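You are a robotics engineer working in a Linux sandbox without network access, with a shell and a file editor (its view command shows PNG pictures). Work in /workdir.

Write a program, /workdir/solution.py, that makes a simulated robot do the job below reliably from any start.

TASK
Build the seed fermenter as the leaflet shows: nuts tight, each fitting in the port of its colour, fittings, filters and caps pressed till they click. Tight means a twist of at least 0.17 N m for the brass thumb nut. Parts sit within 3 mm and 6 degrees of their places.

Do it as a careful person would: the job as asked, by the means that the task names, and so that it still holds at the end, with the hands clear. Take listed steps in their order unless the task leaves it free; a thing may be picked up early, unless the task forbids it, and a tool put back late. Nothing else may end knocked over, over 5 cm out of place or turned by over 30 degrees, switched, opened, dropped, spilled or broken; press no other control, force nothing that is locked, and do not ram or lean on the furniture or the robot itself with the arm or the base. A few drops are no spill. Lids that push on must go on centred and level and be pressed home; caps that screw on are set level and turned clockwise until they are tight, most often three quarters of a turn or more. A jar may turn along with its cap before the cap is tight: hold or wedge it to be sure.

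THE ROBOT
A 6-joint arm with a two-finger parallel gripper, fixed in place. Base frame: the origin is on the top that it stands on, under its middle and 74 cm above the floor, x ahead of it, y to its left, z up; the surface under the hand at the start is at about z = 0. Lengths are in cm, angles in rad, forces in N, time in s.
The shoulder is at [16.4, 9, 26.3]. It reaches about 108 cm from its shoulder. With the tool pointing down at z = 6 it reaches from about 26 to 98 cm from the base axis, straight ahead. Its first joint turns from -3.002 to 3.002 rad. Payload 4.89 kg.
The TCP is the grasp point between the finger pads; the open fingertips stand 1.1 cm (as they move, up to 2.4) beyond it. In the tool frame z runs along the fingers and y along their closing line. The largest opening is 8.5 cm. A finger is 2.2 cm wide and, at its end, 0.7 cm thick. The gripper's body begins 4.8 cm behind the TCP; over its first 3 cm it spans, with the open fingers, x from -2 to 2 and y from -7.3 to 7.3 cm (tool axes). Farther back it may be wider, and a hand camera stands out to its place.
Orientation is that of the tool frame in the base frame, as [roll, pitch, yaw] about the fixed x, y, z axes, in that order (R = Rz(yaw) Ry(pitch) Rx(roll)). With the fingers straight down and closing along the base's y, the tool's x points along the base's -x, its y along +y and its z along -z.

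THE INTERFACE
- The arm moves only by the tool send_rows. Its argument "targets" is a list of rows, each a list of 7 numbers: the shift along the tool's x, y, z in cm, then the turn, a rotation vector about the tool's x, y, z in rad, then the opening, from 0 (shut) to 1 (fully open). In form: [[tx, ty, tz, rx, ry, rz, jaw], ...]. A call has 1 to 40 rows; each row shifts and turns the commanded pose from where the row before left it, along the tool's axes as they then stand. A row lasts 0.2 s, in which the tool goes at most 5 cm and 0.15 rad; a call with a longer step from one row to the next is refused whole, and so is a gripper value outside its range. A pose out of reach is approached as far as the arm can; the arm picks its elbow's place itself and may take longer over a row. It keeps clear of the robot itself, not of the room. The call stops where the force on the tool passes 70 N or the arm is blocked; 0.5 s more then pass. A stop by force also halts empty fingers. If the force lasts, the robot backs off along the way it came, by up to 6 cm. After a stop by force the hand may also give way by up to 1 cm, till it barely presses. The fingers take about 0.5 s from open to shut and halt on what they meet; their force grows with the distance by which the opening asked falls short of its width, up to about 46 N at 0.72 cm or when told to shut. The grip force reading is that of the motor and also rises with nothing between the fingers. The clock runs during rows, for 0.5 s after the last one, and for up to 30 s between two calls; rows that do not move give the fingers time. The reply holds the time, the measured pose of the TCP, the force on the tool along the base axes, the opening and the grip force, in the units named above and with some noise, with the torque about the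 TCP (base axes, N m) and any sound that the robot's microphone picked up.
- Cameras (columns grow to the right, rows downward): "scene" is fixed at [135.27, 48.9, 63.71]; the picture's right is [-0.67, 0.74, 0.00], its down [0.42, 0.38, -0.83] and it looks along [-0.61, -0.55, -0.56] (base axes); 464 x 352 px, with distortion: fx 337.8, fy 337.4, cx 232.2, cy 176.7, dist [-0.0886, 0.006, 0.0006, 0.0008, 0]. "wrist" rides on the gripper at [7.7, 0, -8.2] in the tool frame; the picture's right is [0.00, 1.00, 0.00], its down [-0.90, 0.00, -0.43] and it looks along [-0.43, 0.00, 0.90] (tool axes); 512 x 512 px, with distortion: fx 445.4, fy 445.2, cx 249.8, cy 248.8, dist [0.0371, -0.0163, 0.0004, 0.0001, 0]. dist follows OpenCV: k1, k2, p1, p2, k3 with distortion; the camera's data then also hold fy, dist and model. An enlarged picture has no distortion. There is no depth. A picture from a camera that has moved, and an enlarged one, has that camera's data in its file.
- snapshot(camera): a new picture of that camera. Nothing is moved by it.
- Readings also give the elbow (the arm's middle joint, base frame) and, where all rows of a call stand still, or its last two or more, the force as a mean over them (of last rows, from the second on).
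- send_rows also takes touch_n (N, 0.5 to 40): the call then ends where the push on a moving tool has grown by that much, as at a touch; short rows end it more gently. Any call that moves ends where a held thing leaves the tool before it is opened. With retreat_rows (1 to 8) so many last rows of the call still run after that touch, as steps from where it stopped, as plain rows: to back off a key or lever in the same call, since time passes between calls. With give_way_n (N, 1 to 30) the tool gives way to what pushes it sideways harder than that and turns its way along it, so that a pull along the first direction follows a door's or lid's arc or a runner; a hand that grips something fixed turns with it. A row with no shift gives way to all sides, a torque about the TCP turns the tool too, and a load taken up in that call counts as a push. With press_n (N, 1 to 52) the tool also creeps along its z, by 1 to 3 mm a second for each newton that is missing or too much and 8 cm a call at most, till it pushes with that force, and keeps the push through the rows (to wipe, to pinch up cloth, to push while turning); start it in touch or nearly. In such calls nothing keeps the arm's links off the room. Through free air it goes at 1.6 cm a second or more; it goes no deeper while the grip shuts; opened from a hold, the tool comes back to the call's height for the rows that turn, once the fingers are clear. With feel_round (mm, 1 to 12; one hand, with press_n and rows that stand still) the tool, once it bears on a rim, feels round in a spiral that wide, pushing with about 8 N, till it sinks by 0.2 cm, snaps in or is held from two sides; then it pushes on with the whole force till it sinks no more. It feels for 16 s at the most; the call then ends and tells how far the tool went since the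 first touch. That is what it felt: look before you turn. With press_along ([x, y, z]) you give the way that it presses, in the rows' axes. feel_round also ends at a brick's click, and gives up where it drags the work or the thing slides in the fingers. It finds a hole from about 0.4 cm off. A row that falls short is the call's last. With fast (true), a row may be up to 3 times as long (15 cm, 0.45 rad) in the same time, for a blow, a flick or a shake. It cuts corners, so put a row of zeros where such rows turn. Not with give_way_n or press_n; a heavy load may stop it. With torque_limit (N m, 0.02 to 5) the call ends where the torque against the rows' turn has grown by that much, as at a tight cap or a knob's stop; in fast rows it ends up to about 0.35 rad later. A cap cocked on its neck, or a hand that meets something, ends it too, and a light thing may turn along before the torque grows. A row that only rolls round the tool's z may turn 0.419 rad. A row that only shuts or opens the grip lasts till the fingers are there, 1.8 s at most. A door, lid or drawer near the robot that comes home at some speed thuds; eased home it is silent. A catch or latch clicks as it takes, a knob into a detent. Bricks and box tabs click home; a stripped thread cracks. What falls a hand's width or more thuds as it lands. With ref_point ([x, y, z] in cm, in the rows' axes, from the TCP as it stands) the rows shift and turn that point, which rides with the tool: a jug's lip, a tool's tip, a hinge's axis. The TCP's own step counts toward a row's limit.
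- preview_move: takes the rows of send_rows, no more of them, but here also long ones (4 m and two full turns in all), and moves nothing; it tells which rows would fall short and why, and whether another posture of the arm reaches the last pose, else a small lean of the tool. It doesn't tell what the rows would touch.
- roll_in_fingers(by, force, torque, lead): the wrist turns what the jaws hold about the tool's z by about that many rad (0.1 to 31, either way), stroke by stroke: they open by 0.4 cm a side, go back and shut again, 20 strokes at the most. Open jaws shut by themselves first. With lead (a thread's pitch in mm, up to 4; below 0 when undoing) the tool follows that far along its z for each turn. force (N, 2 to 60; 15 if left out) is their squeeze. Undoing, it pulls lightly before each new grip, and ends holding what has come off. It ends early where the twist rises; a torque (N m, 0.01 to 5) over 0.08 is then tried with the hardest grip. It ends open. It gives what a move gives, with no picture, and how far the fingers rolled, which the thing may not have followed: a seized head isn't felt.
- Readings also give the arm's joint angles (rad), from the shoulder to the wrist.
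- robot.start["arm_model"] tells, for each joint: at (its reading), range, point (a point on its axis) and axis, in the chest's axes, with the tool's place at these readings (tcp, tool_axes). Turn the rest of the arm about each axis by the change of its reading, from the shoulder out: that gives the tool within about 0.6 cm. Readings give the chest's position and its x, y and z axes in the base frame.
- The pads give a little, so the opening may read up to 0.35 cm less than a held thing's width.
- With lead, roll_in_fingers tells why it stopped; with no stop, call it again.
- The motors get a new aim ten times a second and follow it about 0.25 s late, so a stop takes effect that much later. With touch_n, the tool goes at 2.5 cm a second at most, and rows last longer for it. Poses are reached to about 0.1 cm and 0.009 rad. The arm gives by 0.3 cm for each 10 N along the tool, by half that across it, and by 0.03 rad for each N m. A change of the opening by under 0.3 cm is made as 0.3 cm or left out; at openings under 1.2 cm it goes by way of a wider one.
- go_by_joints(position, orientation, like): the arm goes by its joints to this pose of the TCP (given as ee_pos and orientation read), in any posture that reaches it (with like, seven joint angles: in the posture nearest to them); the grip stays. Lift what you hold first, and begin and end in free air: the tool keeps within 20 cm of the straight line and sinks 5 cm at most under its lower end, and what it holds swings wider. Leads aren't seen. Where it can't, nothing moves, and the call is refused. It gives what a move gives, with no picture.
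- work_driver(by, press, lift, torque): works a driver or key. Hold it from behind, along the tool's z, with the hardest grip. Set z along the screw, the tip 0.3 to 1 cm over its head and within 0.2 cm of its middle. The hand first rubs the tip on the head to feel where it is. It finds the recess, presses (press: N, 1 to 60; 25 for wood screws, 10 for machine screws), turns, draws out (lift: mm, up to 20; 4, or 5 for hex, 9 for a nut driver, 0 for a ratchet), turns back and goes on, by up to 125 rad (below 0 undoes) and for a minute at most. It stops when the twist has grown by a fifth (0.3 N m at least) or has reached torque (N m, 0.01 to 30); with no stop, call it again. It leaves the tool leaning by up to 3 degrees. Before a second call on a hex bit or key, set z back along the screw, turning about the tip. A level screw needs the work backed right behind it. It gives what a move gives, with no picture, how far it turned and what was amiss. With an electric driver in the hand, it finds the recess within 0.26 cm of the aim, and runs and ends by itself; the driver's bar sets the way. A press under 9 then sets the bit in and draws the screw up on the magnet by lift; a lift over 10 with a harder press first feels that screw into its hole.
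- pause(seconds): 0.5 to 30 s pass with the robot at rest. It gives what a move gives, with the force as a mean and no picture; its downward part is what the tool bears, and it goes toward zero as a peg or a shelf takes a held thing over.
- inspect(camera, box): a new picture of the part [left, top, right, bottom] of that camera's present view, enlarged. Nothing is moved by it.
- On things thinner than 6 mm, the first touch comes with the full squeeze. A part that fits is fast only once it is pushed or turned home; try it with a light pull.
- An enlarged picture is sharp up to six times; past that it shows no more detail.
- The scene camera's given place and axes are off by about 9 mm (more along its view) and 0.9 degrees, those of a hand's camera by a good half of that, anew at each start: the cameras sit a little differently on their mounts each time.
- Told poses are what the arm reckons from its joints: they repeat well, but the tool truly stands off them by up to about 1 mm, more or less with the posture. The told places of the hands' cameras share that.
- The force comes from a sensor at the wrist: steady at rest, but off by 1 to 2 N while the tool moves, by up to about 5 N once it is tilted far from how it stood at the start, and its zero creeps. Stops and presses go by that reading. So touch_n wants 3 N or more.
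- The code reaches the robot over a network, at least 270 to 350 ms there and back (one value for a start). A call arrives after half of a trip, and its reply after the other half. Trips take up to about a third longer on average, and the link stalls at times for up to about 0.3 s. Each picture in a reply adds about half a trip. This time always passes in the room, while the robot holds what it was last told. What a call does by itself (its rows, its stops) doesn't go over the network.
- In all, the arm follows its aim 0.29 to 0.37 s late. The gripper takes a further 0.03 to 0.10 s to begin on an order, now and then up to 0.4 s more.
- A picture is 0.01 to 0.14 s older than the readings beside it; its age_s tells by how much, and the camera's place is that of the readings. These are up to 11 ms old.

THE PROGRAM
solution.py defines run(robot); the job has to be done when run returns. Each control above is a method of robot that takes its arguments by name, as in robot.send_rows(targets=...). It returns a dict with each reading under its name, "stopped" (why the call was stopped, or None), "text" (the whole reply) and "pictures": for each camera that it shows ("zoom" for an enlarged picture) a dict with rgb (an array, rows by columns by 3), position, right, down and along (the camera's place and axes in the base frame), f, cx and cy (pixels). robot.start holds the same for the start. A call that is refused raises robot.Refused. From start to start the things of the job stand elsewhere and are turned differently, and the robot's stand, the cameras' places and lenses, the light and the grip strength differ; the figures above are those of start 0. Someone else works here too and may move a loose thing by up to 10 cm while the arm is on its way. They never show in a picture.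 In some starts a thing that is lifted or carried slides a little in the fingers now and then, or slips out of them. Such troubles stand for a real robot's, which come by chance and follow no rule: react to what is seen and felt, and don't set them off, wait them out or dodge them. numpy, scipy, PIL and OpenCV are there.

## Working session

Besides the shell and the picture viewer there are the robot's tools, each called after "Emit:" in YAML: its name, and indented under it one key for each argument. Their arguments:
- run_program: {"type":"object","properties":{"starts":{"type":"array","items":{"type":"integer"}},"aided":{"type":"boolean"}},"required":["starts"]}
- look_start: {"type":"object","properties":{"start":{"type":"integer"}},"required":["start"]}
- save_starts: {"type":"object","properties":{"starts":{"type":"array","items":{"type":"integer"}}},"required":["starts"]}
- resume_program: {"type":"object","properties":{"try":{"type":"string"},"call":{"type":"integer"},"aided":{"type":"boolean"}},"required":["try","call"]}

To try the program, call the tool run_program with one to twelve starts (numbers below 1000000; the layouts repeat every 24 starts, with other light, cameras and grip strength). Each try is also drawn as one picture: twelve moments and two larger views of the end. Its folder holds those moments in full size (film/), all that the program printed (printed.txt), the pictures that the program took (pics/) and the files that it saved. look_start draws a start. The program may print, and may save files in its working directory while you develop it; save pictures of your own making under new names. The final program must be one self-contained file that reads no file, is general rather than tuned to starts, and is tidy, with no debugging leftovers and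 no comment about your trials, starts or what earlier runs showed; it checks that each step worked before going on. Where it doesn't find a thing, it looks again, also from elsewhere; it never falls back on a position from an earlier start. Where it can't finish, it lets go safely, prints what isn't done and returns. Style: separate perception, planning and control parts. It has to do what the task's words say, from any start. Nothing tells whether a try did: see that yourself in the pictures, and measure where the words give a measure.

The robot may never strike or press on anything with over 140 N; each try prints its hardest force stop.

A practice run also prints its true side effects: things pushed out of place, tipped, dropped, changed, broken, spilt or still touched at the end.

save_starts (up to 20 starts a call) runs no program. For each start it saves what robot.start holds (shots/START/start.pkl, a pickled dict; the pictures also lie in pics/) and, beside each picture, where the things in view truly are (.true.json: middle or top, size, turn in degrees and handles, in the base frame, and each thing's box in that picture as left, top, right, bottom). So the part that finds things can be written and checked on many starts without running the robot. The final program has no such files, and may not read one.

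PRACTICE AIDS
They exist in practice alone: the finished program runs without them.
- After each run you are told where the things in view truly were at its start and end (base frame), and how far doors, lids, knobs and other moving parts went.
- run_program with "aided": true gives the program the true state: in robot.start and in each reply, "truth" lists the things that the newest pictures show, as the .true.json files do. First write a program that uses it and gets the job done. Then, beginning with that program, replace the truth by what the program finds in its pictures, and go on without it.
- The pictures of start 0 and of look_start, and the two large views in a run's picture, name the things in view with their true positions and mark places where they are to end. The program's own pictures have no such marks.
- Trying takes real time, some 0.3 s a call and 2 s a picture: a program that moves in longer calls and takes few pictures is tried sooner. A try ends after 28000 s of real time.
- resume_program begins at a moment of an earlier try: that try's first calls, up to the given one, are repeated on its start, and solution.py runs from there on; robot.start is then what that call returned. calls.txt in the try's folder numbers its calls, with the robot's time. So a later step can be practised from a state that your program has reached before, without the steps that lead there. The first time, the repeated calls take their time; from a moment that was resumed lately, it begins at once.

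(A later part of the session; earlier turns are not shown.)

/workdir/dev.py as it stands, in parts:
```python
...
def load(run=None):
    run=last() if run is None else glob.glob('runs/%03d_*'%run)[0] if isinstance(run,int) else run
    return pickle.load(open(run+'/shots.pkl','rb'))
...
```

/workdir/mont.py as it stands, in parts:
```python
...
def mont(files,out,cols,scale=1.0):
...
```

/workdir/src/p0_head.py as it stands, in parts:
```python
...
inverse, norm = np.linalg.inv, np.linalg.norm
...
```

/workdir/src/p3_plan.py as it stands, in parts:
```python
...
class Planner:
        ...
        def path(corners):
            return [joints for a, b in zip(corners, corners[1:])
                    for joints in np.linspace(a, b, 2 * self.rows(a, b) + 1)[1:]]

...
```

Emit:
run_program:
  starts: [84,85,86,87,88,89,90,91,92,93,94,95]

```text
start 84: the program ran to its end; ended at 1479 s after 771 calls; force stops 0; side effects: none; picture: runs/052_start84/film.png
truly, at the start (base frame, cm): fermenter vessel middle [71.5, 0.8, 7.5], turned -164.0 degrees; steel turbine middle [75.9, 14.9, 1.2], turned -175.0 degrees; white spacer sleeve middle [94.8, 14.3, 1.0], turned 151.0 degrees; teal impeller middle [97.8, 8.5, 1.2], turned 155.0 degrees; red seal ring middle [110.2, -2.3, 0.6], turned -163.0 degrees; beige head plate middle [92.7, -4.8, 1.7], turned 161.0 degrees; brass thumb nut middle [58.7, 6.2, 0.9], turned 169.0 degrees; brass thumb nut middle [55.8, -5.4, 0.9], turned -150.0 degrees; brass thumb nut middle [51.6, -0.5, 0.9], turned -144.0 degrees; red acidity probe middle [32.8, -13.4, 7.1], turned 174.0 degrees; blue oxygen probe middle [50.3, -15.2, 7.1], turned 174.0 degrees; yellow temperature sensor middle [37.2, -13.8, 7.0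], turned 174.0 degrees; green air sparger middle [28.4, -12.9, 7.5], turned 174.0 degrees; orange sample pipe middle [45.9, -14.8, 7.0], turned 174.0 degrees; black blanking bung middle [54.7, -15.7, 9.8], turned 174.0 degrees; green inlet filter middle [67.0, 15.1, 1.5], turned -150.0 degrees
truly, at the end (base frame, cm): fermenter vessel middle [71.4, 0.8, 7.5], turned -164.0 degrees; beige head plate middle [71.6, -0.2, 14.5], turned -164.0 degrees; brass thumb nut middle [64.9, 1.8, 14.8], turned 96.0 degrees; brass thumb nut middle [76.4, 5.1, 14.8], turned -120.0 degrees; brass thumb nut middle [73.3, -5.6, 14.8], turned -174.0 degrees; red acidity probe middle [73.9, -1.6, 11.9], turned -109.0 degrees; blue oxygen probe middle [70.5, -2.6, 11.9], turned -166.0 degrees; yellow temperature sensor middle [74.7, 1.8, 11.8], turned -150.0 degrees; orange sample pipe middle [72.2, 4.2, 11.8], turned -155.0 degrees; black blanking bung middle [68.9, 3.2, 14.5], turned -160.0 degrees; green inlet filter middle [68.0, -0.2, 19.6], turned -169.0 degrees; orange sample cap middle [72.2, 4.2, 17.9], turned -160.0 degrees; finned condenser middle [71.4, 0.8, 18.2], turned -160.0 degrees; white exhaust filter middle [71.4, 0.8, 22.4], turned -156.0 degrees
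The fermenter is built.

start 85: the program ran to its end; ended at 1503 s after 763 calls; force stops 0; side effects: none; picture: runs/052_start85/film.png
truly, at the start (base frame, cm): fermenter vessel middle [70.9, 0.6, 7.5], turned -169.0 degrees; steel turbine middle [84.9, 14.5, 1.2], turned -153.0 degrees; white spacer sleeve middle [88.3, 6.7, 1.0], turned -142.0 degrees; teal impeller middle [97.3, 9.2, 1.2], turned 143.0 degrees; red seal ring middle [110.7, -5.1, 0.6], turned 170.0 degrees; beige head plate middle [93.5, -5.3, 1.7], turned 166.0 degrees; purple spindle cap middle [98.6, 16.6, 0.7], turned -174.0 degrees; brass thumb nut middle [71.6, 16.0, 0.9], turned -159.0 degrees; brass thumb nut middle [55.5, -8.6, 0.9], turned 154.0 degrees; brass thumb nut middle [48.3, 14.0, 0.9], turned 174.0 degrees; red acidity probe middle [35.5, -20.1, 7.1], turned -171.0 degrees; blue oxygen probe middle [52.9, -17.5, 7.1], turned -171.0 degrees; yellow temperature sensor middle [39.9, -19.4, 7.0], turned -171.0 degrees; green air sparger middle [31.2, -20.7, 7.5], turned -171.0 degrees; orange sample pipe middle [48.6, -18.1, 7.0], turned -171.0 degrees; black blanking bung middle [57.3, -16.8, 9.8], turned -171.0 degrees
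truly, at the end (base frame, cm): fermenter vessel middle [70.8, 0.6, 7.5], turned -169.0 degrees; steel turbine middle [70.8, 0.6, 5.2], turned -172.0 degrees; beige head plate middle [70.9, -0.4, 14.5], turned -169.0 degrees; brass thumb nut middle [76.1, 4.4, 14.8], turned -166.0 degrees; brass thumb nut middle [72.0, -5.9, 14.8], turned 170.0 degrees; brass thumb nut middle [64.4, 2.2, 14.8], turned -23.0 degrees; red acidity probe middle [73.0, -2.1, 11.9], turned -115.0 degrees; blue oxygen probe middle [69.6, -2.8, 11.9], turned -156.0 degrees; yellow temperature sensor middle [74.2, 1.2, 11.8], turned -130.0 degrees; green air sparger middle [67.3, -0.1, 12.3], turned -121.0 degrees; orange sample pipe middle [71.8, 3.8, 11.8], turned -140.0 degrees; black blanking bung middle [68.4, 3.2, 14.5], turned -146.0 degrees; green inlet filter middle [67.3, -0.1, 19.6], turned 180.0 degrees; orange sample cap middle [71.8, 3.9, 17.9], turned 176.0 degrees; finned condenser middle [70.7, 0.5, 18.2], turned -135.0 degrees; white exhaust filter middle [70.7, 0.5, 22.4], turned -161.0 degrees
The fermenter is built.

start 86: the program ran to its end; ended at 1694 s after 869 calls; force stops 0; side effects: none; picture: runs/052_start86/film.png
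truly, at the start (base frame, cm): fermenter vessel middle [69.5, -0.8, 7.5], turned -175.0 degrees; steel turbine middle [94.0, -0.3, 1.2], turned 156.0 degrees; white spacer sleeve middle [87.2, 2.1, 1.0], turned -147.0 degrees; teal impeller middle [99.6, 9.8, 1.2], turned -171.0 degrees; red seal ring middle [107.7, -2.2, 0.6], turned 170.0 degrees; beige head plate middle [90.2, -15.4, 1.7], turned -171.0 degrees; purple spindle cap middle [109.1, 13.1, 0.7], turned 166.0 degrees; brass thumb nut middle [67.5, 14.9, 0.9], turned 154.0 degrees; brass thumb nut middle [53.3, 5.0, 0.9], turned -161.0 degrees; brass thumb nut middle [52.8, 14.9, 0.9], turned -161.0 degrees; red acidity probe middle [31.8, -11.7, 7.1], turned -169.0 degrees; blue oxygen probe middle [49.0, -8.2, 7.1], turned -169.0 degrees; yellow temperature sensor middle [36.1, -10.9, 7.0], turned -169.0 degrees; green air sparger middle [27.5, -12.6, 7.5], turned -169.0 degrees; orange sample pipe middle [44.7, -9.1, 7.0], turned -169.0 degrees; black blanking bung middle [53.4, -7.4, 9.8], turned -169.0 degrees
truly, at the end (base frame, cm): fermenter vessel middle [69.5, -0.9, 7.5], turned -176.0 degrees; steel turbine middle [69.5, -0.9, 5.2], turned 121.0 degrees; beige head plate middle [69.6, -2.0, 14.5], turned -176.0 degrees; brass thumb nut middle [75.3, 2.3, 14.8], turned 146.0 degrees; brass thumb nut middle [70.0, -7.5, 14.8], turned -169.0 degrees; brass thumb nut middle [63.4, 1.5, 14.8], turned 73.0 degrees; red acidity probe middle [71.5, -3.9, 11.9], turned -125.0 degrees; blue oxygen probe middle [68.0, -4.1, 11.9], turned -167.0 degrees; yellow temperature sensor middle [73.0, -0.8, 11.8], turned -135.0 degrees; green air sparger middle [66.0, -1.2, 12.3], turned -119.0 degrees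; orange sample pipe middle [71.1, 2.2, 11.8], turned -93.0 degrees; black blanking bung middle [67.6, 2.0, 14.5], turned -154.0 degrees; green inlet filter middle [66.0, -1.2, 19.6], turned 143.0 degrees; orange sample cap middle [71.1, 2.2, 17.9], turned -179.0 degrees; finned condenser middle [69.5, -1.0, 18.2], turned -161.0 degrees; white exhaust filter middle [69.5, -1.0, 22.4], turned -163.0 degrees
The fermenter is built.

start 87: the program ran to its end; ended at 1633 s after 790 calls; force stops 0; side effects: none; picture: runs/052_start87/film.png
truly, at the start (base frame, cm): fermenter vessel middle [75.2, -4.6, 7.5], turned 176.0 degrees; steel turbine middle [80.1, 10.3, 1.2], turned -180.0 degrees; white spacer sleeve middle [87.1, 6.0, 1.0], turned 152.0 degrees; teal impeller middle [97.1, 13.7, 1.2], turned -153.0 degrees; red seal ring middle [110.5, -3.4, 0.6], turned 163.0 degrees; beige head plate middle [94.5, -9.7, 1.7], turned 176.0 degrees; purple spindle cap middle [97.9, 1.3, 0.7], turned 165.0 degrees; brass thumb nut middle [57.6, -6.4, 0.9], turned 165.0 degrees; brass thumb nut middle [59.6, 0.1, 0.9], turned -152.0 degrees; brass thumb nut middle [55.2, 2.4, 0.9], turned 176.0 degrees; red acidity probe middle [40.1, -20.9, 7.1], turned -165.0 degrees; blue oxygen probe middle [57.1, -16.4, 7.1], turned -165.0 degrees; yellow temperature sensor middle [44.3, -19.7, 7.0], turned -165.0 degrees; green air sparger middle [35.8, -22.0, 7.5], turned -165.0 degrees; orange sample pipe middle [52.8, -17.5, 7.0], turned -165.0 degrees; black blanking bung middle [61.4, -15.3, 9.8], turned -165.0 degrees
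truly, at the end (base frame, cm): fermenter vessel middle [75.1, -4.6, 7.5], turned 174.0 degrees; steel turbine middle [75.1, -4.5, 5.2], turned 172.0 degrees; beige head plate middle [75.0, -5.6, 14.5], turned 174.0 degrees; brass thumb nut middle [74.4, -11.1, 14.8], turned 121.0 degrees; brass thumb nut middle [81.4, -2.5, 14.9], turned -143.0 degrees; brass thumb nut middle [69.5, -1.2, 14.8], turned -6.0 degrees; red acidity probe middle [76.5, -7.8, 11.9], turned -131.0 degrees; blue oxygen probe middle [73.0, -7.4, 11.9], turned -152.0 degrees; yellow temperature sensor middle [78.5, -5.0, 11.8], turned -133.0 degrees; green air sparger middle [71.6, -4.2, 12.3], turned -122.0 degrees; orange sample pipe middle [77.1, -1.8, 11.8], turned -144.0 degrees; black blanking bung middle [73.7, -1.4, 14.5], turned -147.0 degrees; green inlet filter middle [71.6, -4.2, 19.6], turned -137.0 degrees; orange sample cap middle [77.1, -1.8, 17.9], turned -172.0 degrees; finned condenser middle [75.1, -4.6, 18.2], turned -137.0 degrees; white exhaust filter middle [75.0, -4.6, 22.4], turned -163.0 degrees
The fermenter is built.

start 88: the program ran to its end; ended at 1400 s after 765 calls; force stops 0; side effects: none; picture: runs/052_start88/film.png
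truly, at the start (base frame, cm): fermenter vessel middle [71.9, -7.2, 7.5], turned 161.0 degrees; steel turbine middle [83.1, 11.9, 1.2], turned -143.0 degrees; white spacer sleeve middle [92.3, 11.8, 1.0], turned 150.0 degrees; teal impeller middle [97.9, 5.6, 1.2], turned -156.0 degrees; red seal ring middle [109.2, -3.4, 0.6], turned 179.0 degrees; beige head plate middle [91.7, -9.0, 1.7], turned -174.0 degrees; purple spindle cap middle [97.1, 14.6, 0.7], turned 155.0 degrees; brass thumb nut middle [64.0, 10.5, 0.9], turned -149.0 degrees; brass thumb nut middle [52.6, 0.6, 0.9], turned 153.0 degrees; brass thumb nut middle [48.8, 5.3, 0.9], turned 170.0 degrees; red acidity probe middle [30.6, -12.5, 7.1], turned -165.0 degrees; blue oxygen probe middle [47.6, -8.0, 7.1], turned -165.0 degrees; yellow temperature sensor middle [34.9, -11.4, 7.0], turned -165.0 degrees; green air sparger middle [26.4, -13.6, 7.5], turned -165.0 degrees; orange sample pipe middle [43.4, -9.1, 7.0], turned -165.0 degrees; black blanking bung middle [51.9, -6.8, 9.8], turned -165.0 degrees
truly, at the end (base frame, cm): fermenter vessel middle [71.9, -7.2, 7.5], turned 161.0 degrees; steel turbine middle [71.9, -7.2, 5.2], turned -140.0 degrees; beige head plate middle [71.5, -8.2, 14.5], turned 161.0 degrees; brass thumb nut middle [78.4, -6.5, 14.8], turned -158.0 degrees; brass thumb nut middle [69.7, -13.4, 14.8], turned 76.0 degrees; brass thumb nut middle [67.1, -2.6, 14.8], turned -8.0 degrees; red acidity probe middle [72.5, -10.7, 11.9], turned -139.0 degrees; blue oxygen probe middle [69.2, -9.5, 11.9], turned -159.0 degrees; yellow temperature sensor middle [75.1, -8.4, 11.8], turned -139.0 degrees; green air sparger middle [68.5, -6.1, 12.3], turned -119.0 degrees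; orange sample pipe middle [74.4, -4.9, 11.8], turned -138.0 degrees; black blanking bung middle [71.1, -3.8, 14.5], turned -155.0 degrees; green inlet filter middle [68.5, -6.1, 19.6], turned 131.0 degrees; orange sample cap middle [74.4, -4.9, 17.9], turned 158.0 degrees; finned condenser middle [71.8, -7.2, 18.2], turned -144.0 degrees; white exhaust filter middle [71.8, -7.2, 22.4], turned 143.0 degrees
The fermenter is built.

start 89: the program ran to its end; ended at 1395 s after 798 calls; force stops 0; side effects: none; picture: runs/052_start89/film.png
truly, at the start (base frame, cm): fermenter vessel middle [71.3, -2.2, 7.5], turned 164.0 degrees; steel turbine middle [84.6, 12.6, 1.2], turned -178.0 degrees; white spacer sleeve middle [86.5, 7.2, 1.0], turned -160.0 degrees; teal impeller middle [97.5, 12.2, 1.2], turned 147.0 degrees; red seal ring middle [109.2, -0.3, 0.6], turned -154.0 degrees; beige head plate middle [90.7, -5.3, 1.7], turned 173.0 degrees; purple spindle cap middle [105.4, 14.0, 0.7], turned 160.0 degrees; brass thumb nut middle [63.8, 12.7, 0.9], turned -160.0 degrees; brass thumb nut middle [53.7, 3.3, 0.9], turned 150.0 degrees; brass thumb nut middle [49.1, 5.1, 0.9], turned 175.0 degrees; red acidity probe middle [31.7, -9.7, 7.1], turned 177.0 degrees; blue oxygen probe middle [49.3, -10.7, 7.1], turned 177.0 degrees; yellow temperature sensor middle [36.1, -9.9, 7.0], turned 177.0 degrees; green air sparger middle [27.3, -9.4, 7.5], turned 177.0 degrees; orange sample pipe middle [44.9, -10.4, 7.0], turned 177.0 degrees; black blanking bung middle [53.7, -11.0, 9.8], turned 177.0 degrees
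truly, at the end (base frame, cm): fermenter vessel middle [71.3, -2.1, 7.5], turned 163.0 degrees; steel turbine middle [71.2, -2.1, 5.2], turned 161.0 degrees; white spacer sleeve middle [71.3, -2.1, 7.4], turned -168.0 degrees; beige head plate middle [70.9, -3.0, 14.5], turned 163.0 degrees; brass thumb nut middle [77.8, -1.2, 14.8], turned -169.0 degrees; brass thumb nut middle [69.3, -8.4, 14.8], turned 119.0 degrees; brass thumb nut middle [66.4, 2.3, 14.8], turned 114.0 degrees; red acidity probe middle [72.0, -5.4, 11.9], turned -135.0 degrees; blue oxygen probe middle [68.7, -4.4, 11.9], turned 179.0 degrees; yellow temperature sensor middle [74.6, -3.0, 11.8], turned -156.0 degrees; green air sparger middle [67.9, -1.0, 12.3], turned -140.0 degrees; orange sample pipe middle [73.8, 0.4, 11.8], turned -156.0 degrees; black blanking bung middle [70.5, 1.4, 14.5], turned -166.0 degrees; green inlet filter middle [67.9, -1.0, 19.6], turned 176.0 degrees; orange sample cap middle [73.8, 0.4, 17.9], turned -162.0 degrees; finned condenser middle [71.2, -2.0, 18.2], turned -160.0 degrees
The fermenter is built.

start 90: the program ran to its end; ended at 1658 s after 784 calls; force stops 0; side effects: none; picture: runs/052_start90/film.png
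truly, at the start (base frame, cm): fermenter vessel middle [72.6, -5.8, 7.5], turned 170.0 degrees; steel turbine middle [78.9, 10.4, 1.2], turned -180.0 degrees; white spacer sleeve middle [92.9, 17.1, 1.0], turned -172.0 degrees; teal impeller middle [100.9, 14.8, 1.2], turned -172.0 degrees; red seal ring middle [110.0, 1.4, 0.6], turned -152.0 degrees; beige head plate middle [92.1, -6.1, 1.7], turned -171.0 degrees; purple spindle cap middle [94.9, 13.2, 0.7], turned -148.0 degrees; brass thumb nut middle [59.6, 1.8, 0.9], turned 155.0 degrees; brass thumb nut middle [62.5, 8.7, 0.9], turned -180.0 degrees; brass thumb nut middle [47.6, 5.1, 0.9], turned -172.0 degrees; red acidity probe middle [32.8, -16.2, 7.1], turned -179.0 degrees; blue oxygen probe middle [50.4, -15.8, 7.1], turned -179.0 degrees; yellow temperature sensor middle [37.2, -16.1, 7.0], turned -179.0 degrees; green air sparger middle [28.4, -16.3, 7.5], turned -179.0 degrees; orange sample pipe middle [46.0, -15.9, 7.0], turned -179.0 degrees; black blanking bung middle [54.8, -15.7, 9.8], turned -179.0 degrees
truly, at the end (base frame, cm): fermenter vessel middle [72.6, -6.0, 7.5], turned 169.0 degrees; steel turbine middle [72.7, -6.0, 5.2], turned 165.0 degrees; beige head plate middle [72.4, -7.0, 14.5], turned 169.0 degrees; brass thumb nut middle [71.4, -12.5, 14.8], turned 86.0 degrees; brass thumb nut middle [79.0, -4.4, 14.8], turned -151.0 degrees; brass thumb nut middle [67.3, -2.1, 14.8], turned -20.0 degrees; red acidity probe middle [73.7, -9.4, 11.9], turned -140.0 degrees; blue oxygen probe middle [70.3, -8.7, 11.9], turned -165.0 degrees; yellow temperature sensor middle [76.0, -6.7, 11.8], turned -146.0 degrees; green air sparger middle [69.1, -5.4, 12.3], turned -130.0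 degrees; orange sample pipe middle [74.9, -3.4, 11.8], turned -154.0 degrees; black blanking bung middle [71.4, -2.8, 14.5], turned -160.0 degrees; green inlet filter middle [69.1, -5.4, 19.5], turned 146.0 degrees; orange sample cap middle [74.9, -3.4, 17.9], turned -142.0 degrees; finned condenser middle [72.6, -6.1, 18.2], turned -150.0 degrees; white exhaust filter middle [72.5, -6.1, 22.4], turned 153.0 degrees
The fermenter is built.

start 91: the program ran to its end; ended at 1622 s after 823 calls; force stops 0; side effects: none; picture: runs/052_start91/film.png
truly, at the start (base frame, cm): fermenter vessel middle [69.9, -5.3, 7.5], turned 175.0 degrees; steel turbine middle [80.0, 8.6, 1.2], turned 169.0 degrees; white spacer sleeve middle [93.3, 5.5, 1.0], turned -175.0 degrees; teal impeller middle [88.7, 5.0, 1.2], turned 174.0 degrees; red seal ring middle [106.3, -1.7, 0.6], turned -168.0 degrees; beige head plate middle [90.4, -9.9, 1.7], turned -176.0 degrees; purple spindle cap middle [93.4, 9.9, 0.7], turned -145.0 degrees; brass thumb nut middle [57.0, -1.6, 0.9], turned -164.0 degrees; brass thumb nut middle [51.2, -3.2, 0.9], turned -178.0 degrees; brass thumb nut middle [44.5, 4.3, 0.9], turned 152.0 degrees; red acidity probe middle [32.0, -16.0, 7.1], turned -169.0 degrees; blue oxygen probe middle [49.3, -12.5, 7.1], turned -169.0 degrees; yellow temperature sensor middle [36.3, -15.2, 7.0], turned -169.0 degrees; green air sparger middle [27.7, -16.9, 7.5], turned -169.0 degrees; orange sample pipe middle [45.0, -13.4, 7.0], turned -169.0 degrees; black blanking bung middle [53.6, -11.7, 9.8], turned -169.0 degrees
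truly, at the end (base frame, cm): fermenter vessel middle [69.8, -5.2, 7.5], turned 174.0 degrees; steel turbine middle [69.8, -5.2, 5.2], turned 178.0 degrees; white spacer sleeve middle [69.8, -5.2, 7.4], turned 174.0 degrees; beige head plate middle [69.6, -6.2, 14.5], turned 174.0 degrees; brass thumb nut middle [76.0, -3.1, 14.9], turned -153.0 degrees; brass thumb nut middle [69.1, -11.8, 14.8], turned 139.0 degrees; brass thumb nut middle [64.2, -1.8, 14.8], turned -72.0 degrees; red acidity probe middle [71.2, -8.4, 11.9], turned -129.0 degrees; blue oxygen probe middle [67.7, -8.1, 11.9], turned -165.0 degrees; yellow temperature sensor middle [73.2, -5.6, 11.8], turned -135.0 degrees; green air sparger middle [66.3, -4.9, 12.3], turned -120.0 degrees; orange sample pipe middle [71.8, -2.4, 11.8], turned -144.0 degrees; black blanking bung middle [68.3, -2.0, 14.5], turned -155.0 degrees; green inlet filter middle [66.3, -4.8, 19.5], turned -177.0 degrees; orange sample cap middle [71.8, -2.4, 17.9], turned -179.0 degrees; finned condenser middle [69.7, -5.2, 18.2], turned -140.0 degrees
The fermenter is built.

start 92: the program ran to its end; ended at 1558 s after 822 calls; force stops 1, the hardest at 78 N; side effects: none; picture: runs/052_start92/film.png
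truly, at the start (base frame, cm): fermenter vessel middle [71.0, -5.0, 7.5], turned -166.0 degrees; steel turbine middle [78.6, 9.2, 1.2], turned -144.0 degrees; white spacer sleeve middle [88.1, 13.7, 1.0], turned 175.0 degrees; teal impeller middle [85.9, 5.1, 1.2], turned 144.0 degrees; red seal ring middle [111.2, 1.2, 0.6], turned 162.0 degrees; beige head plate middle [93.4, -9.8, 1.7], turned -157.0 degrees; brass thumb nut middle [64.8, 12.8, 0.9], turned 162.0 degrees; brass thumb nut middle [50.3, 6.6, 0.9], turned -170.0 degrees; brass thumb nut middle [41.8, 3.8, 0.9], turned -158.0 degrees; red acidity probe middle [30.8, -7.0, 7.1], turned 170.0 degrees; blue oxygen probe middle [48.2, -10.1, 7.1], turned 170.0 degrees; yellow temperature sensor middle [35.2, -7.8, 7.0], turned 170.0 degrees; green air sparger middle [26.5, -6.2, 7.5], turned 170.0 degrees; orange sample pipe middle [43.8, -9.3, 7.0], turned 170.0 degrees; black blanking bung middle [52.5, -10.9, 9.8], turned 170.0 degrees; green inlet filter middle [59.9, 15.5, 1.5], turned -153.0 degrees
truly, at the end (base frame, cm): fermenter vessel middle [70.9, -5.0, 7.5], turned -166.0 degrees; steel turbine middle [70.9, -5.0, 5.2], turned -166.0 degrees; beige head plate middle [71.1, -6.1, 14.5], turned -166.0 degrees; brass thumb nut middle [72.5, -11.4, 14.8], turned 61.0 degrees; brass thumb nut middle [76.0, -0.9, 14.8], turned -169.0 degrees; brass thumb nut middle [64.4, -3.8, 14.8], turned 23.0 degrees; red acidity probe middle [73.3, -7.6, 11.9], turned 169.0 degrees; blue oxygen probe middle [69.9, -8.5, 11.9], turned 179.0 degrees; yellow temperature sensor middle [74.2, -4.3, 11.8], turned -166.0 degrees; green air sparger middle [67.5, -6.0, 12.3], turned 149.0 degrees; orange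 sample pipe middle [71.8, -1.7, 11.8], turned -167.0 degrees; black blanking bung middle [68.4, -2.6, 14.5], turned -177.0 degrees; green inlet filter middle [67.4, -6.0, 19.6], turned -173.0 degrees; orange sample cap middle [71.8, -1.7, 17.9], turned -173.0 degrees; finned condenser middle [70.8, -5.1, 18.2], turned -167.0 degrees; white exhaust filter middle [70.8, -5.1, 22.4], turned 154.0 degrees
The fermenter is built.

start 93: the program ran to its end; ended at 1519 s after 780 calls; force stops 0; side effects: none; picture: runs/052_start93/film.png
truly, at the start (base frame, cm): fermenter vessel middle [72.3, -3.1, 7.5], turned 171.0 degrees; steel turbine middle [72.4, 13.9, 1.2], turned 147.0 degrees; white spacer sleeve middle [82.4, 15.7, 1.0], turned -176.0 degrees; teal impeller middle [98.1, 11.7, 1.2], turned -154.0 degrees; red seal ring middle [110.5, -5.2, 0.6], turned -170.0 degrees; beige head plate middle [94.4, -1.4, 1.7], turned -174.0 degrees; purple spindle cap middle [107.2, 11.0, 0.7], turned -172.0 degrees; brass thumb nut middle [64.9, 9.5, 0.9], turned -141.0 degrees; brass thumb nut middle [64.3, 16.4, 0.9], turned -166.0 degrees; brass thumb nut middle [54.0, 4.2, 0.9], turned -171.0 degrees; red acidity probe middle [31.9, -7.9, 7.1], turned -173.0 degrees; blue oxygen probe middle [49.4, -5.7, 7.1], turned -173.0 degrees; yellow temperature sensor middle [36.3, -7.3, 7.0], turned -173.0 degrees; green air sparger middle [27.5, -8.4, 7.5], turned -173.0 degrees; orange sample pipe middle [45.0, -6.3, 7.0], turned -173.0 degrees; black blanking bung middle [53.7, -5.2, 9.8], turned -173.0 degrees
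truly, at the end (base frame, cm): fermenter vessel middle [72.2, -3.1, 7.5], turned 171.0 degrees; steel turbine middle [72.3, -3.1, 5.2], turned 112.0 degrees; beige head plate middle [72.0, -4.1, 14.5], turned 170.0 degrees; brass thumb nut middle [66.8, 0.6, 14.8], turned 32.0 degrees; brass thumb nut middle [71.2, -9.6, 14.8], turned 98.0 degrees; brass thumb nut middle [78.6, -1.3, 14.8], turned -168.0 degrees; red acidity probe middle [73.4, -6.4, 11.9], turned -137.0 degrees; blue oxygen probe middle [70.0, -5.8, 11.9], turned -168.0 degrees; yellow temperature sensor middle [75.7, -3.7, 11.8], turned -147.0 degrees; green air sparger middle [68.8, -2.5, 12.3], turned -132.0 degrees; orange sample pipe middle [74.5, -0.4, 11.8], turned -157.0 degrees; black blanking bung middle [71.0, 0.2, 14.5], turned -163.0 degrees; green inlet filter middle [68.8, -2.5, 19.6], turned 180.0 degrees; orange sample cap middle [74.4, -0.4, 17.9], turned -117.0 degrees; finned condenser middle [72.2, -3.1, 18.2], turned -158.0 degrees; white exhaust filter middle [72.2, -3.1, 22.4], turned -145.0 degrees
The fermenter is built.

start 94: the program ran to its end; ended at 1456 s after 769 calls; force stops 0; side effects: none; picture: runs/052_start94/film.png
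truly, at the start (base frame, cm): fermenter vessel middle [72.2, -7.0, 7.5], turned -151.0 degrees; steel turbine middle [82.8, 14.9, 1.2], turned -179.0 degrees; white spacer sleeve middle [79.4, 7.3, 1.0], turned 172.0 degrees; teal impeller middle [97.8, 12.1, 1.2], turned 164.0 degrees; red seal ring middle [109.8, -3.4, 0.6], turned -175.0 degrees; beige head plate middle [94.5, -2.7, 1.7], turned -174.0 degrees; purple spindle cap middle [110.0, 14.0, 0.7], turned -147.0 degrees; brass thumb nut middle [68.2, 12.1, 0.9], turned 156.0 degrees; brass thumb nut middle [57.1, 3.5, 0.9], turned 174.0 degrees; brass thumb nut middle [50.4, 1.4, 0.9], turned -159.0 degrees; red acidity probe middle [32.1, -6.9, 7.1], turned 173.0 degrees; blue oxygen probe middle [49.6, -9.1, 7.1], turned 173.0 degrees; yellow temperature sensor middle [36.5, -7.4, 7.0], turned 173.0 degrees; green air sparger middle [27.8, -6.4, 7.5], turned 173.0 degrees; orange sample pipe middle [45.2, -8.5, 7.0], turned 173.0 degrees; black blanking bung middle [54.0, -9.6, 9.8], turned 173.0 degrees
truly, at the end (base frame, cm): fermenter vessel middle [72.1, -7.0, 7.5], turned -151.0 degrees; steel turbine middle [72.1, -7.0, 5.2], turned 142.0 degrees; white spacer sleeve middle [72.2, -7.1, 7.4], turned 157.0 degrees; beige head plate middle [72.6, -8.0, 14.5], turned -151.0 degrees; brass thumb nut middle [75.3, -12.8, 14.8], turned 53.0 degrees; brass thumb nut middle [76.0, -1.7, 14.8], turned 176.0 degrees; brass thumb nut middle [65.6, -7.5, 14.8], turned 22.0 degrees; red acidity probe middle [75.1, -8.9, 11.9], turned -98.0 degrees; blue oxygen probe middle [72.1, -10.6, 11.9], turned 146.0 degrees; yellow temperature sensor middle [75.2, -5.4, 11.8], turned -158.0 degrees; orange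 sample pipe middle [72.2, -3.6, 11.8], turned -149.0 degrees; black blanking bung middle [69.1, -5.3, 14.5], turned -179.0 degrees; green inlet filter middle [69.1, -8.8, 19.6], turned 160.0 degrees; orange sample cap middle [72.2, -3.6, 17.9], turned -159.0 degrees; finned condenser middle [72.1, -7.1, 18.2], turned -168.0 degrees; white exhaust filter middle [72.1, -7.1, 22.4], turned 158.0 degrees
The fermenter is built.

start 95: the program ran to its end; ended at 1481 s after 791 calls; force stops 0; side effects: none; picture: runs/052_start95/film.png
truly, at the start (base frame, cm): fermenter vessel middle [71.1, -8.1, 7.5], turned -170.0 degrees; steel turbine middle [76.2, 6.3, 1.2], turned 164.0 degrees; white spacer sleeve middle [83.5, 12.9, 1.0], turned 179.0 degrees; teal impeller middle [94.6, 5.8, 1.2], turned -166.0 degrees; red seal ring middle [107.6, -9.4, 0.6], turned 170.0 degrees; beige head plate middle [91.1, -10.3, 1.7], turned 169.0 degrees; purple spindle cap middle [103.8, 15.2, 0.7], turned -171.0 degrees; brass thumb nut middle [57.8, 5.2, 0.9], turned -165.0 degrees; brass thumb nut middle [47.9, -2.1, 0.9], turned 178.0 degrees; brass thumb nut middle [52.8, 2.5, 0.9], turned -164.0 degrees; red acidity probe middle [34.0, -11.8, 7.1], turned 166.0 degrees; blue oxygen probe middle [51.0, -16.1, 7.1], turned 166.0 degrees; yellow temperature sensor middle [38.2, -12.9, 7.0], turned 166.0 degrees; green air sparger middle [29.7, -10.8, 7.5], turned 166.0 degrees; orange sample pipe middle [46.8, -15.0, 7.0], turned 166.0 degrees; black blanking bung middle [55.3, -17.2, 9.8], turned 166.0 degrees
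truly, at the end (base frame, cm): fermenter vessel middle [71.1, -8.2, 7.5], turned -171.0 degrees; beige head plate middle [71.2, -9.2, 14.5], turned -171.0 degrees; brass thumb nut middle [76.5, -4.5, 14.8], turned -168.0 degrees; brass thumb nut middle [64.7, -6.4, 14.8], turned -14.0 degrees; brass thumb nut middle [72.1, -14.7, 14.8], turned 106.0 degrees; red acidity probe middle [73.3, -10.9, 11.9], turned -121.0 degrees; blue oxygen probe middle [69.8, -11.5, 11.9], turned 174.0 degrees; yellow temperature sensor middle [74.5, -7.7, 11.8], turned -170.0 degrees; green air sparger middle [67.6, -8.7, 12.3], turned 144.0 degrees; orange sample pipe middle [72.3, -4.9, 11.8], turned 129.0 degrees; black blanking bung middle [68.9, -5.5, 14.5], turned -176.0 degrees; green inlet filter middle [67.6, -8.7, 19.5], turned 133.0 degrees; orange sample cap middle [72.3, -4.9, 17.9], turned 151.0 degrees; finned condenser middle [71.0, -8.2, 18.2], turned -141.0 degrees; white exhaust filter middle [71.0, -8.2, 22.4], turned 151.0 degrees; probe holder middle [42.5, -14.0, 4.6], turned 166.0 degrees
The fermenter is built.
```

```bash
cd /workdir; ls runs/052_start92 runs/052_start92/film; cat runs/052_start92/printed.txt; head -5 runs/052_start92/calls.txt; grep -n -i -E 'force|stop' runs/052_start92/calls.txt | cut -c1-220 | head -40; cat mont.py
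```

```text
runs/052_start92:
calls.txt
film
film.png
pics
printed.txt
solution.py

runs/052_start92/film:
00_0s.png
01_58s.png
02_107s.png
03_170s.png
04_241s.png
05_374s.png
06_517s.png
07_769s.png
08_905s.png
09_1126s.png
10_1318s.png
11_1558s.png
The fermenter is built.
1 1.3 s send_rows
2 3.9 s send_rows
3 6.3 s send_rows
4 6.6 s snapshot
5 8.2 s send_rows
import sys,cv2,numpy as np
def mont(files,out,cols,scale=1.0):
    ims=[cv2.imread(f) for f in files]
    ims=[cv2.resize(i,None,fx=scale,fy=scale,interpolation=cv2.INTER_CUBIC if scale>1 else cv2.INTER_AREA) for i in ims]
    h=max(i.shape[0] for i in ims); w=max(i.shape[1] for i in ims)
    rows=(len(ims)+cols-1)//cols
    M=np.zeros((rows*h,cols*w,3),np.uint8)
    for k,i in enumerate(ims):
        M[k//cols*h:k//cols*h+i.shape[0],k%cols*w:k%cols*w+i.shape[1]]=i
    cv2.imwrite(out,M)
if __name__=='__main__':
    mont(sys.argv[4:],sys.argv[1],int(sys.argv[2]),float(sys.argv[3]))
```

View /workdir/runs/052_start92/film.png

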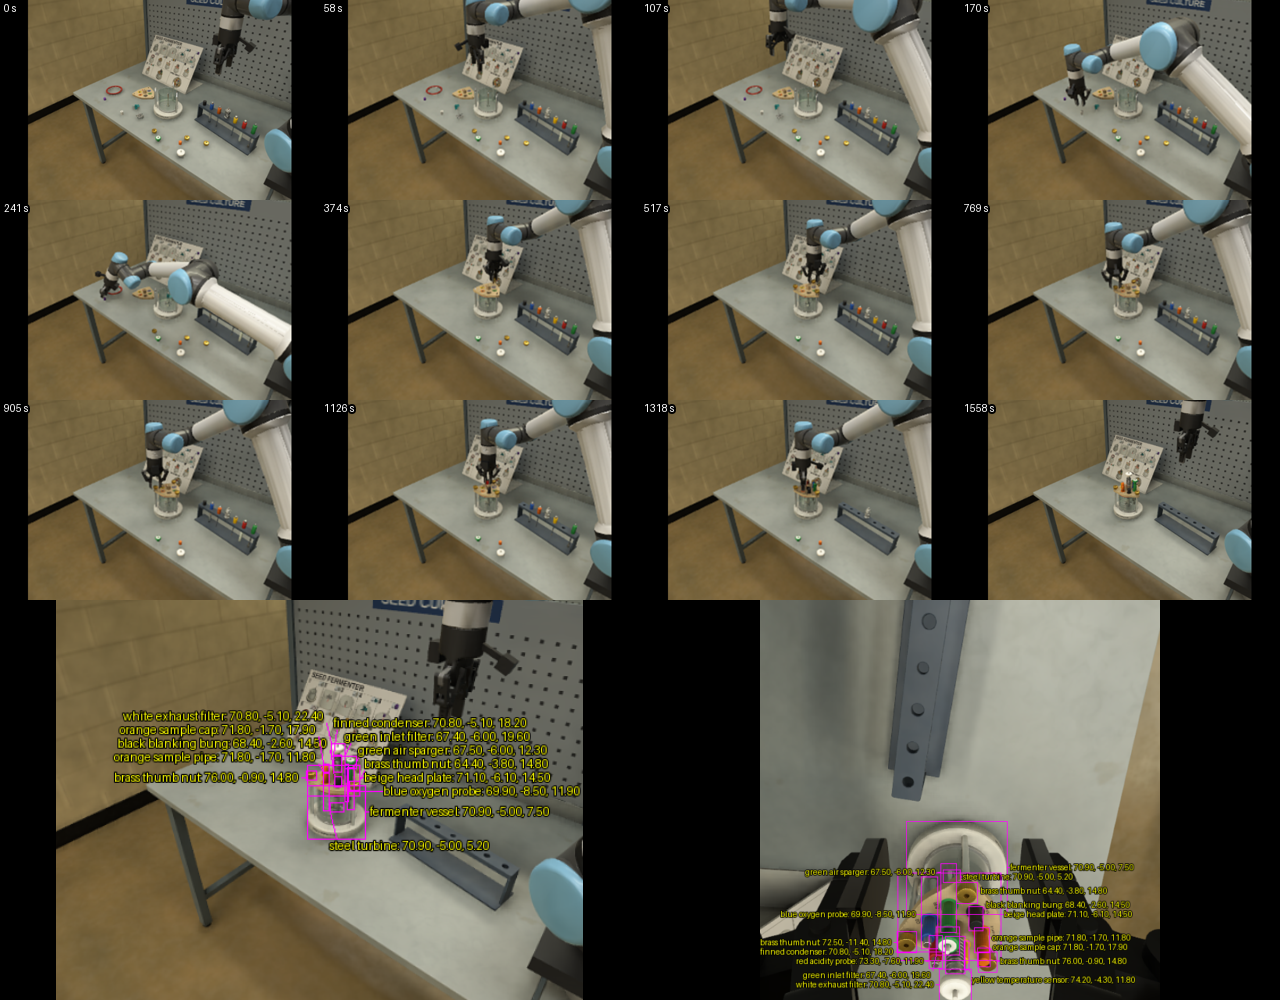

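```bash
cd /workdir && ls runs/052_start92/pics | tail -4; ls runs/052_start92/pics | wc -l; fs=""; for s in 84 85 86 87 88 89 90 91 92 93 94 95; do f=$(ls runs/052_start$s/pics/*.png | sort -V | tail -1); fs="$fs $f"; done; echo $fs; python3 mont.py v/a.png 4 0.62 $fs; fs=""; for s in 84 85 86 87 88 89 90 91 92 93 94 95; do fs="$fs $(ls runs/052_start$s/film/11_*)"; done; python3 mont.py v/b.png 4 0.8 $fs; cat rp.py
```

```text
865_zoom.json
865_zoom.png
881_zoom.json
881_zoom.png
476
runs/052_start84/pics/827_zoom.png runs/052_start85/pics/820_zoom.png runs/052_start86/pics/930_zoom.png runs/052_start87/pics/848_zoom.png runs/052_start88/pics/822_zoom.png runs/052_start89/pics/854_zoom.png runs/052_start90/pics/839_zoom.png runs/052_start91/pics/882_zoom.png runs/052_start92/pics/881_zoom.png runs/052_start93/pics/837_zoom.png runs/052_start94/pics/826_zoom.png runs/052_start95/pics/848_zoom.png
# views from the pictures that a (final) try saved
from dev2 import *
import re
def pics(run):
    out={}
    for f in glob.glob(rundir(run)+'/pics/*_zoom.json'):
        d=json.load(open(f)); d['rgb']=cv2.imread(f[:-4]+'png')[...,::-1].copy()
        out[int(os.path.basename(f).split('_')[0])]=View(d,8.5,MOUNT)
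    return dict(sorted(out.items()))
class Shop(Workshop):
    def __init__(s):
        s.eye=Eye.__new__(Eye); s.eye.mount=MOUNT.copy(); s.eye.bench=0.0; s.eye.bench_colour=np.full(3,150.)
        s.things=[Thing(k) for k in (*ALL_PARTS,RACK)]; s.load=None; s.queue=[]
        s.eye.look=lambda *a: s.queue.pop(0)
    def face(s,*a): pass
```

View /workdir/v/b.png

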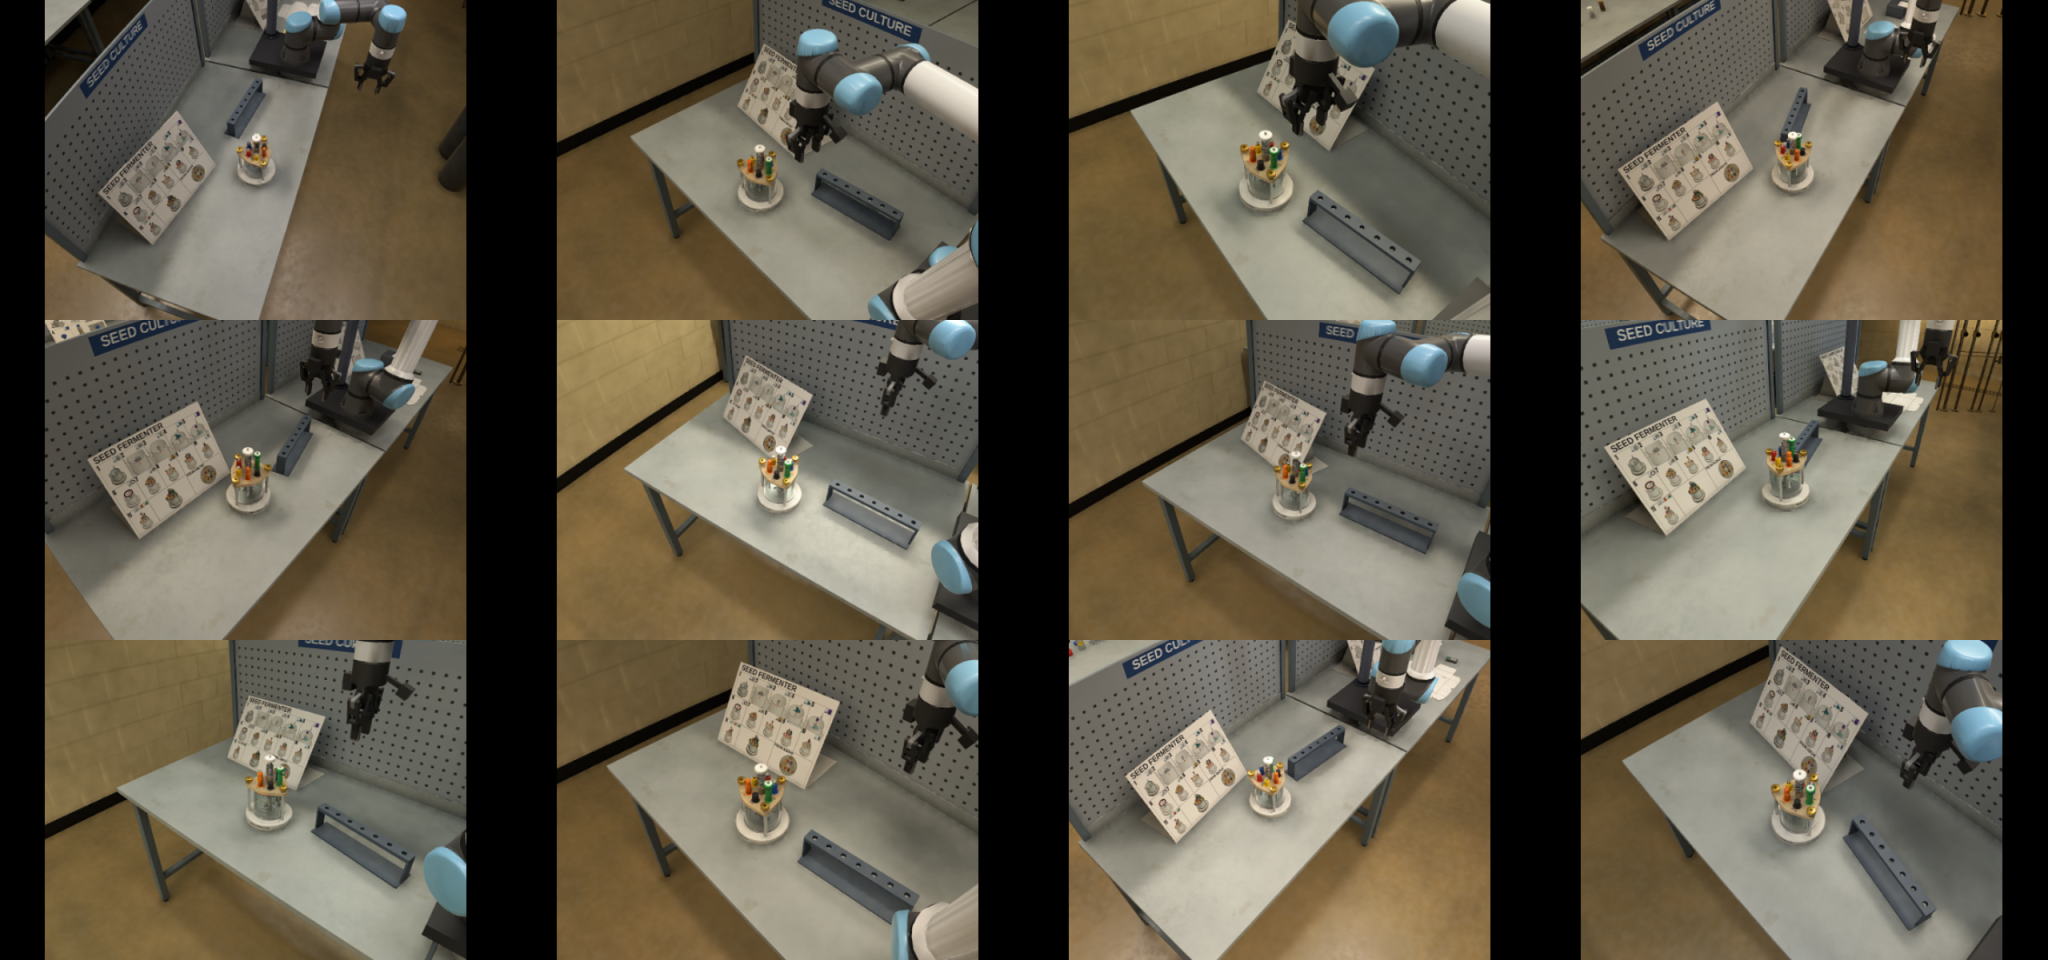

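```bash
cd /workdir && cat > hs.py <<'E'
# hs.py RUN: wide search pictures taken after the build began, per try
import sys,glob,json,os,numpy as np
for d in sorted(glob.glob('runs/%03d_start*'%int(sys.argv[1])),key=lambda d:int(d.split('start')[1])):
    P=sorted((int(os.path.basename(f).split('_')[0]),f) for f in glob.glob(d+'/pics/*.json'))
    rec=[]
    for n,f in P:
        j=json.load(open(f))
        if 'position' not in j or 'scene' in f: continue
        p,a=np.array(j['position']),np.array(j['along'])
        rec.append((n,p,a,j.get('f'),f))
    low=[n for n,p,a,f,_ in rec if p[2]<20]
    first=min(low)
    wide=[(n,(p-a*p[2]/a[2])[:2].round()) for n,p,a,f,fn in rec if n>first and p[2]>36 and abs(-p[2]/a[2]-46)<11 and f<520 and abs(-p[2]/a[2]-46)%5<0.3]
    print(d.split('/')[1],'first low',first,'searches:',[(n,x.tolist()) for n,x in wide])
E
python3 hs.py 52; cat runs/052_start92/pics/881_zoom.json
```

```text
052_start84 first low 96 searches: [(557, [70.0, 8.0]), (590, [78.0, 4.0])]
052_start85 first low 105 searches: [(561, [71.0, 7.0])]
052_start86 first low 99 searches: [(302, [54.0, 14.0]), (335, [94.0, -10.0]), (653, [70.0, 6.0]), (768, [70.0, 12.0])]
052_start87 first low 96 searches: [(291, [55.0, 2.0]), (719, [86.0, 2.0])]
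052_start88 first low 104 searches: [(572, [75.0, -1.0]), (600, [79.0, -7.0])]
052_start89 first low 98 searches: [(590, [79.0, -2.0])]
052_start90 first low 100 searches: [(159, [101.0, 15.0]), (612, [80.0, -6.0]), (700, [84.0, -0.0])]
052_start91 first low 105 searches: [(623, [72.0, 2.0]), (742, [81.0, 2.0])]
052_start92 first low 102 searches: [(587, [70.0, 2.0]), (620, [77.0, -2.0]), (677, [72.0, -8.0])]
052_start93 first low 106 searches: [(608, [80.0, -3.0]), (697, [84.0, 3.0])]
052_start94 first low 103 searches: [(684, [77.0, 5.0])]
052_start95 first low 95 searches: [(567, [71.0, -1.0])]
{"position": [64.94, -10.23, 36.05], "right": [-0.6411, 0.7674, 0.0007], "down": [0.6918, 0.5775, 0.4335], "along": [0.3322, 0.2784, -0.9012], "f": 1375.8, "cx": 255.4, "cy": 169.0, "age_s": 0.015}
```

View /workdir/v/a.png

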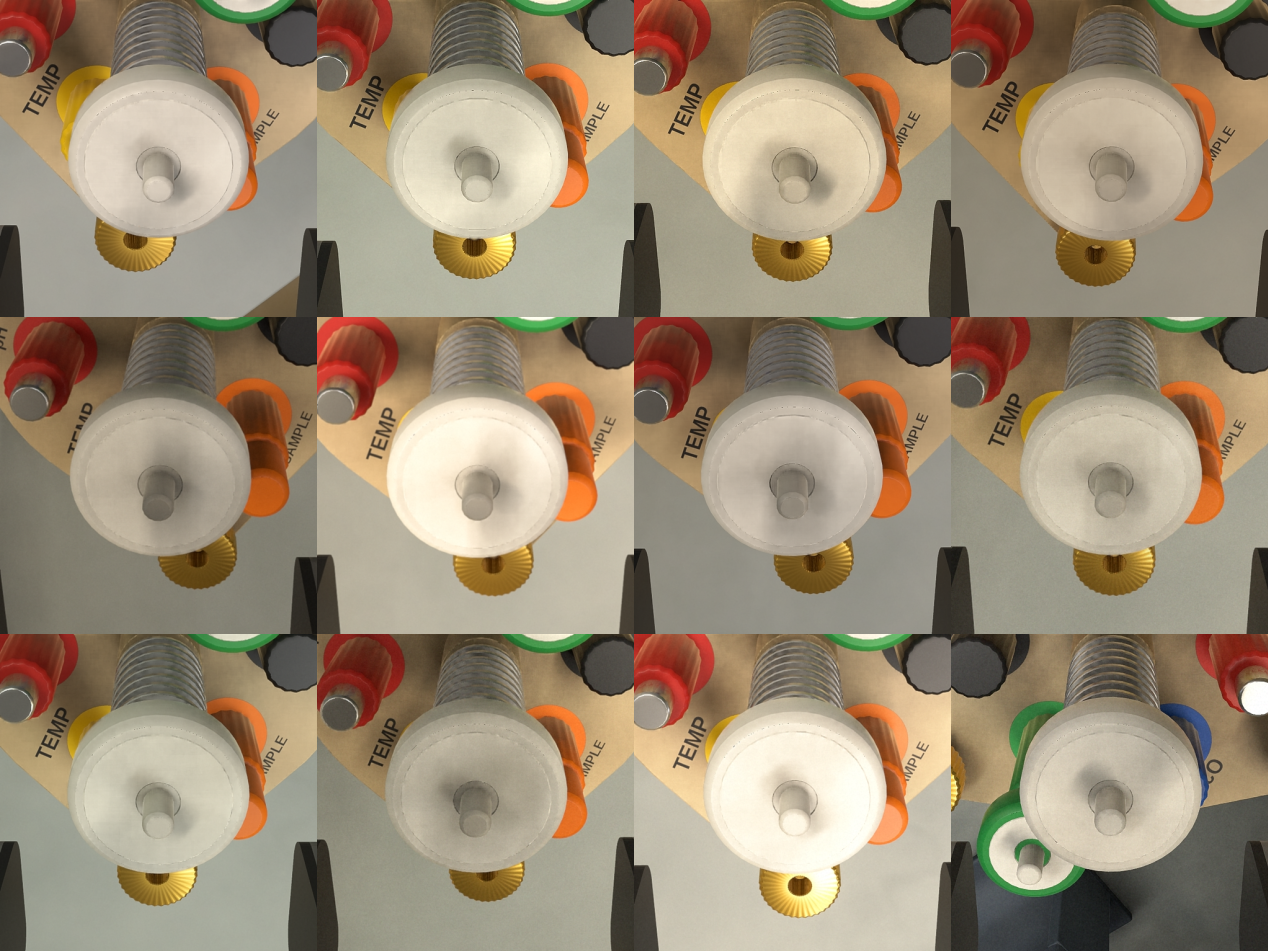

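```bash
cd /workdir && cat > hs.py <<'E'
# hs.py RUN: search pictures (whole view, from 46 cm or more, fingers wide open) taken after the build began
import sys,glob,json,os,numpy as np,cv2
from mont import mont
out=[]
for d in sorted(glob.glob('runs/%03d_start*'%int(sys.argv[1])),key=lambda d:int(d.split('start')[1])):
    P=sorted((int(os.path.basename(f).split('_')[0]),f) for f in glob.glob(d+'/pics/*_zoom.json'))
    rec=[(n,np.array(j['position']),np.array(j['along']),j['f'],f) for n,f in P for j in [json.load(open(f))]]
    first=min(n for n,p,a,f,_ in rec if p[2]<20)
    f0=min(r[3] for r in rec)
    wide=[]
    for k,(n,p,a,f,fn) in enumerate(rec):
        before=rec[k-1]
        if n>first and p[2]>34 and f<f0*1.05 and np.linalg.norm(before[1]-p)>1:
            wide.append((n,(p-a*p[2]/a[2])[:2].round().tolist())); out.append((d,before[4][:-4]+'png',fn[:-4]+'png'))
    print(d.split('/')[1],'searches:',wide)
if out: mont([f for o in out[:16] for f in o[1:]],'v/a.png',6,0.5)
E
python3 hs.py 52
```

```text
052_start84 searches: []
052_start85 searches: []
052_start86 searches: [(302, [54.0, 14.0]), (335, [94.0, -10.0])]
052_start87 searches: [(291, [55.0, 2.0])]
052_start88 searches: []
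052_start89 searches: []
052_start90 searches: [(159, [101.0, 15.0])]
052_start91 searches: []
052_start92 searches: []
052_start93 searches: []
052_start94 searches: []
052_start95 searches: []
```

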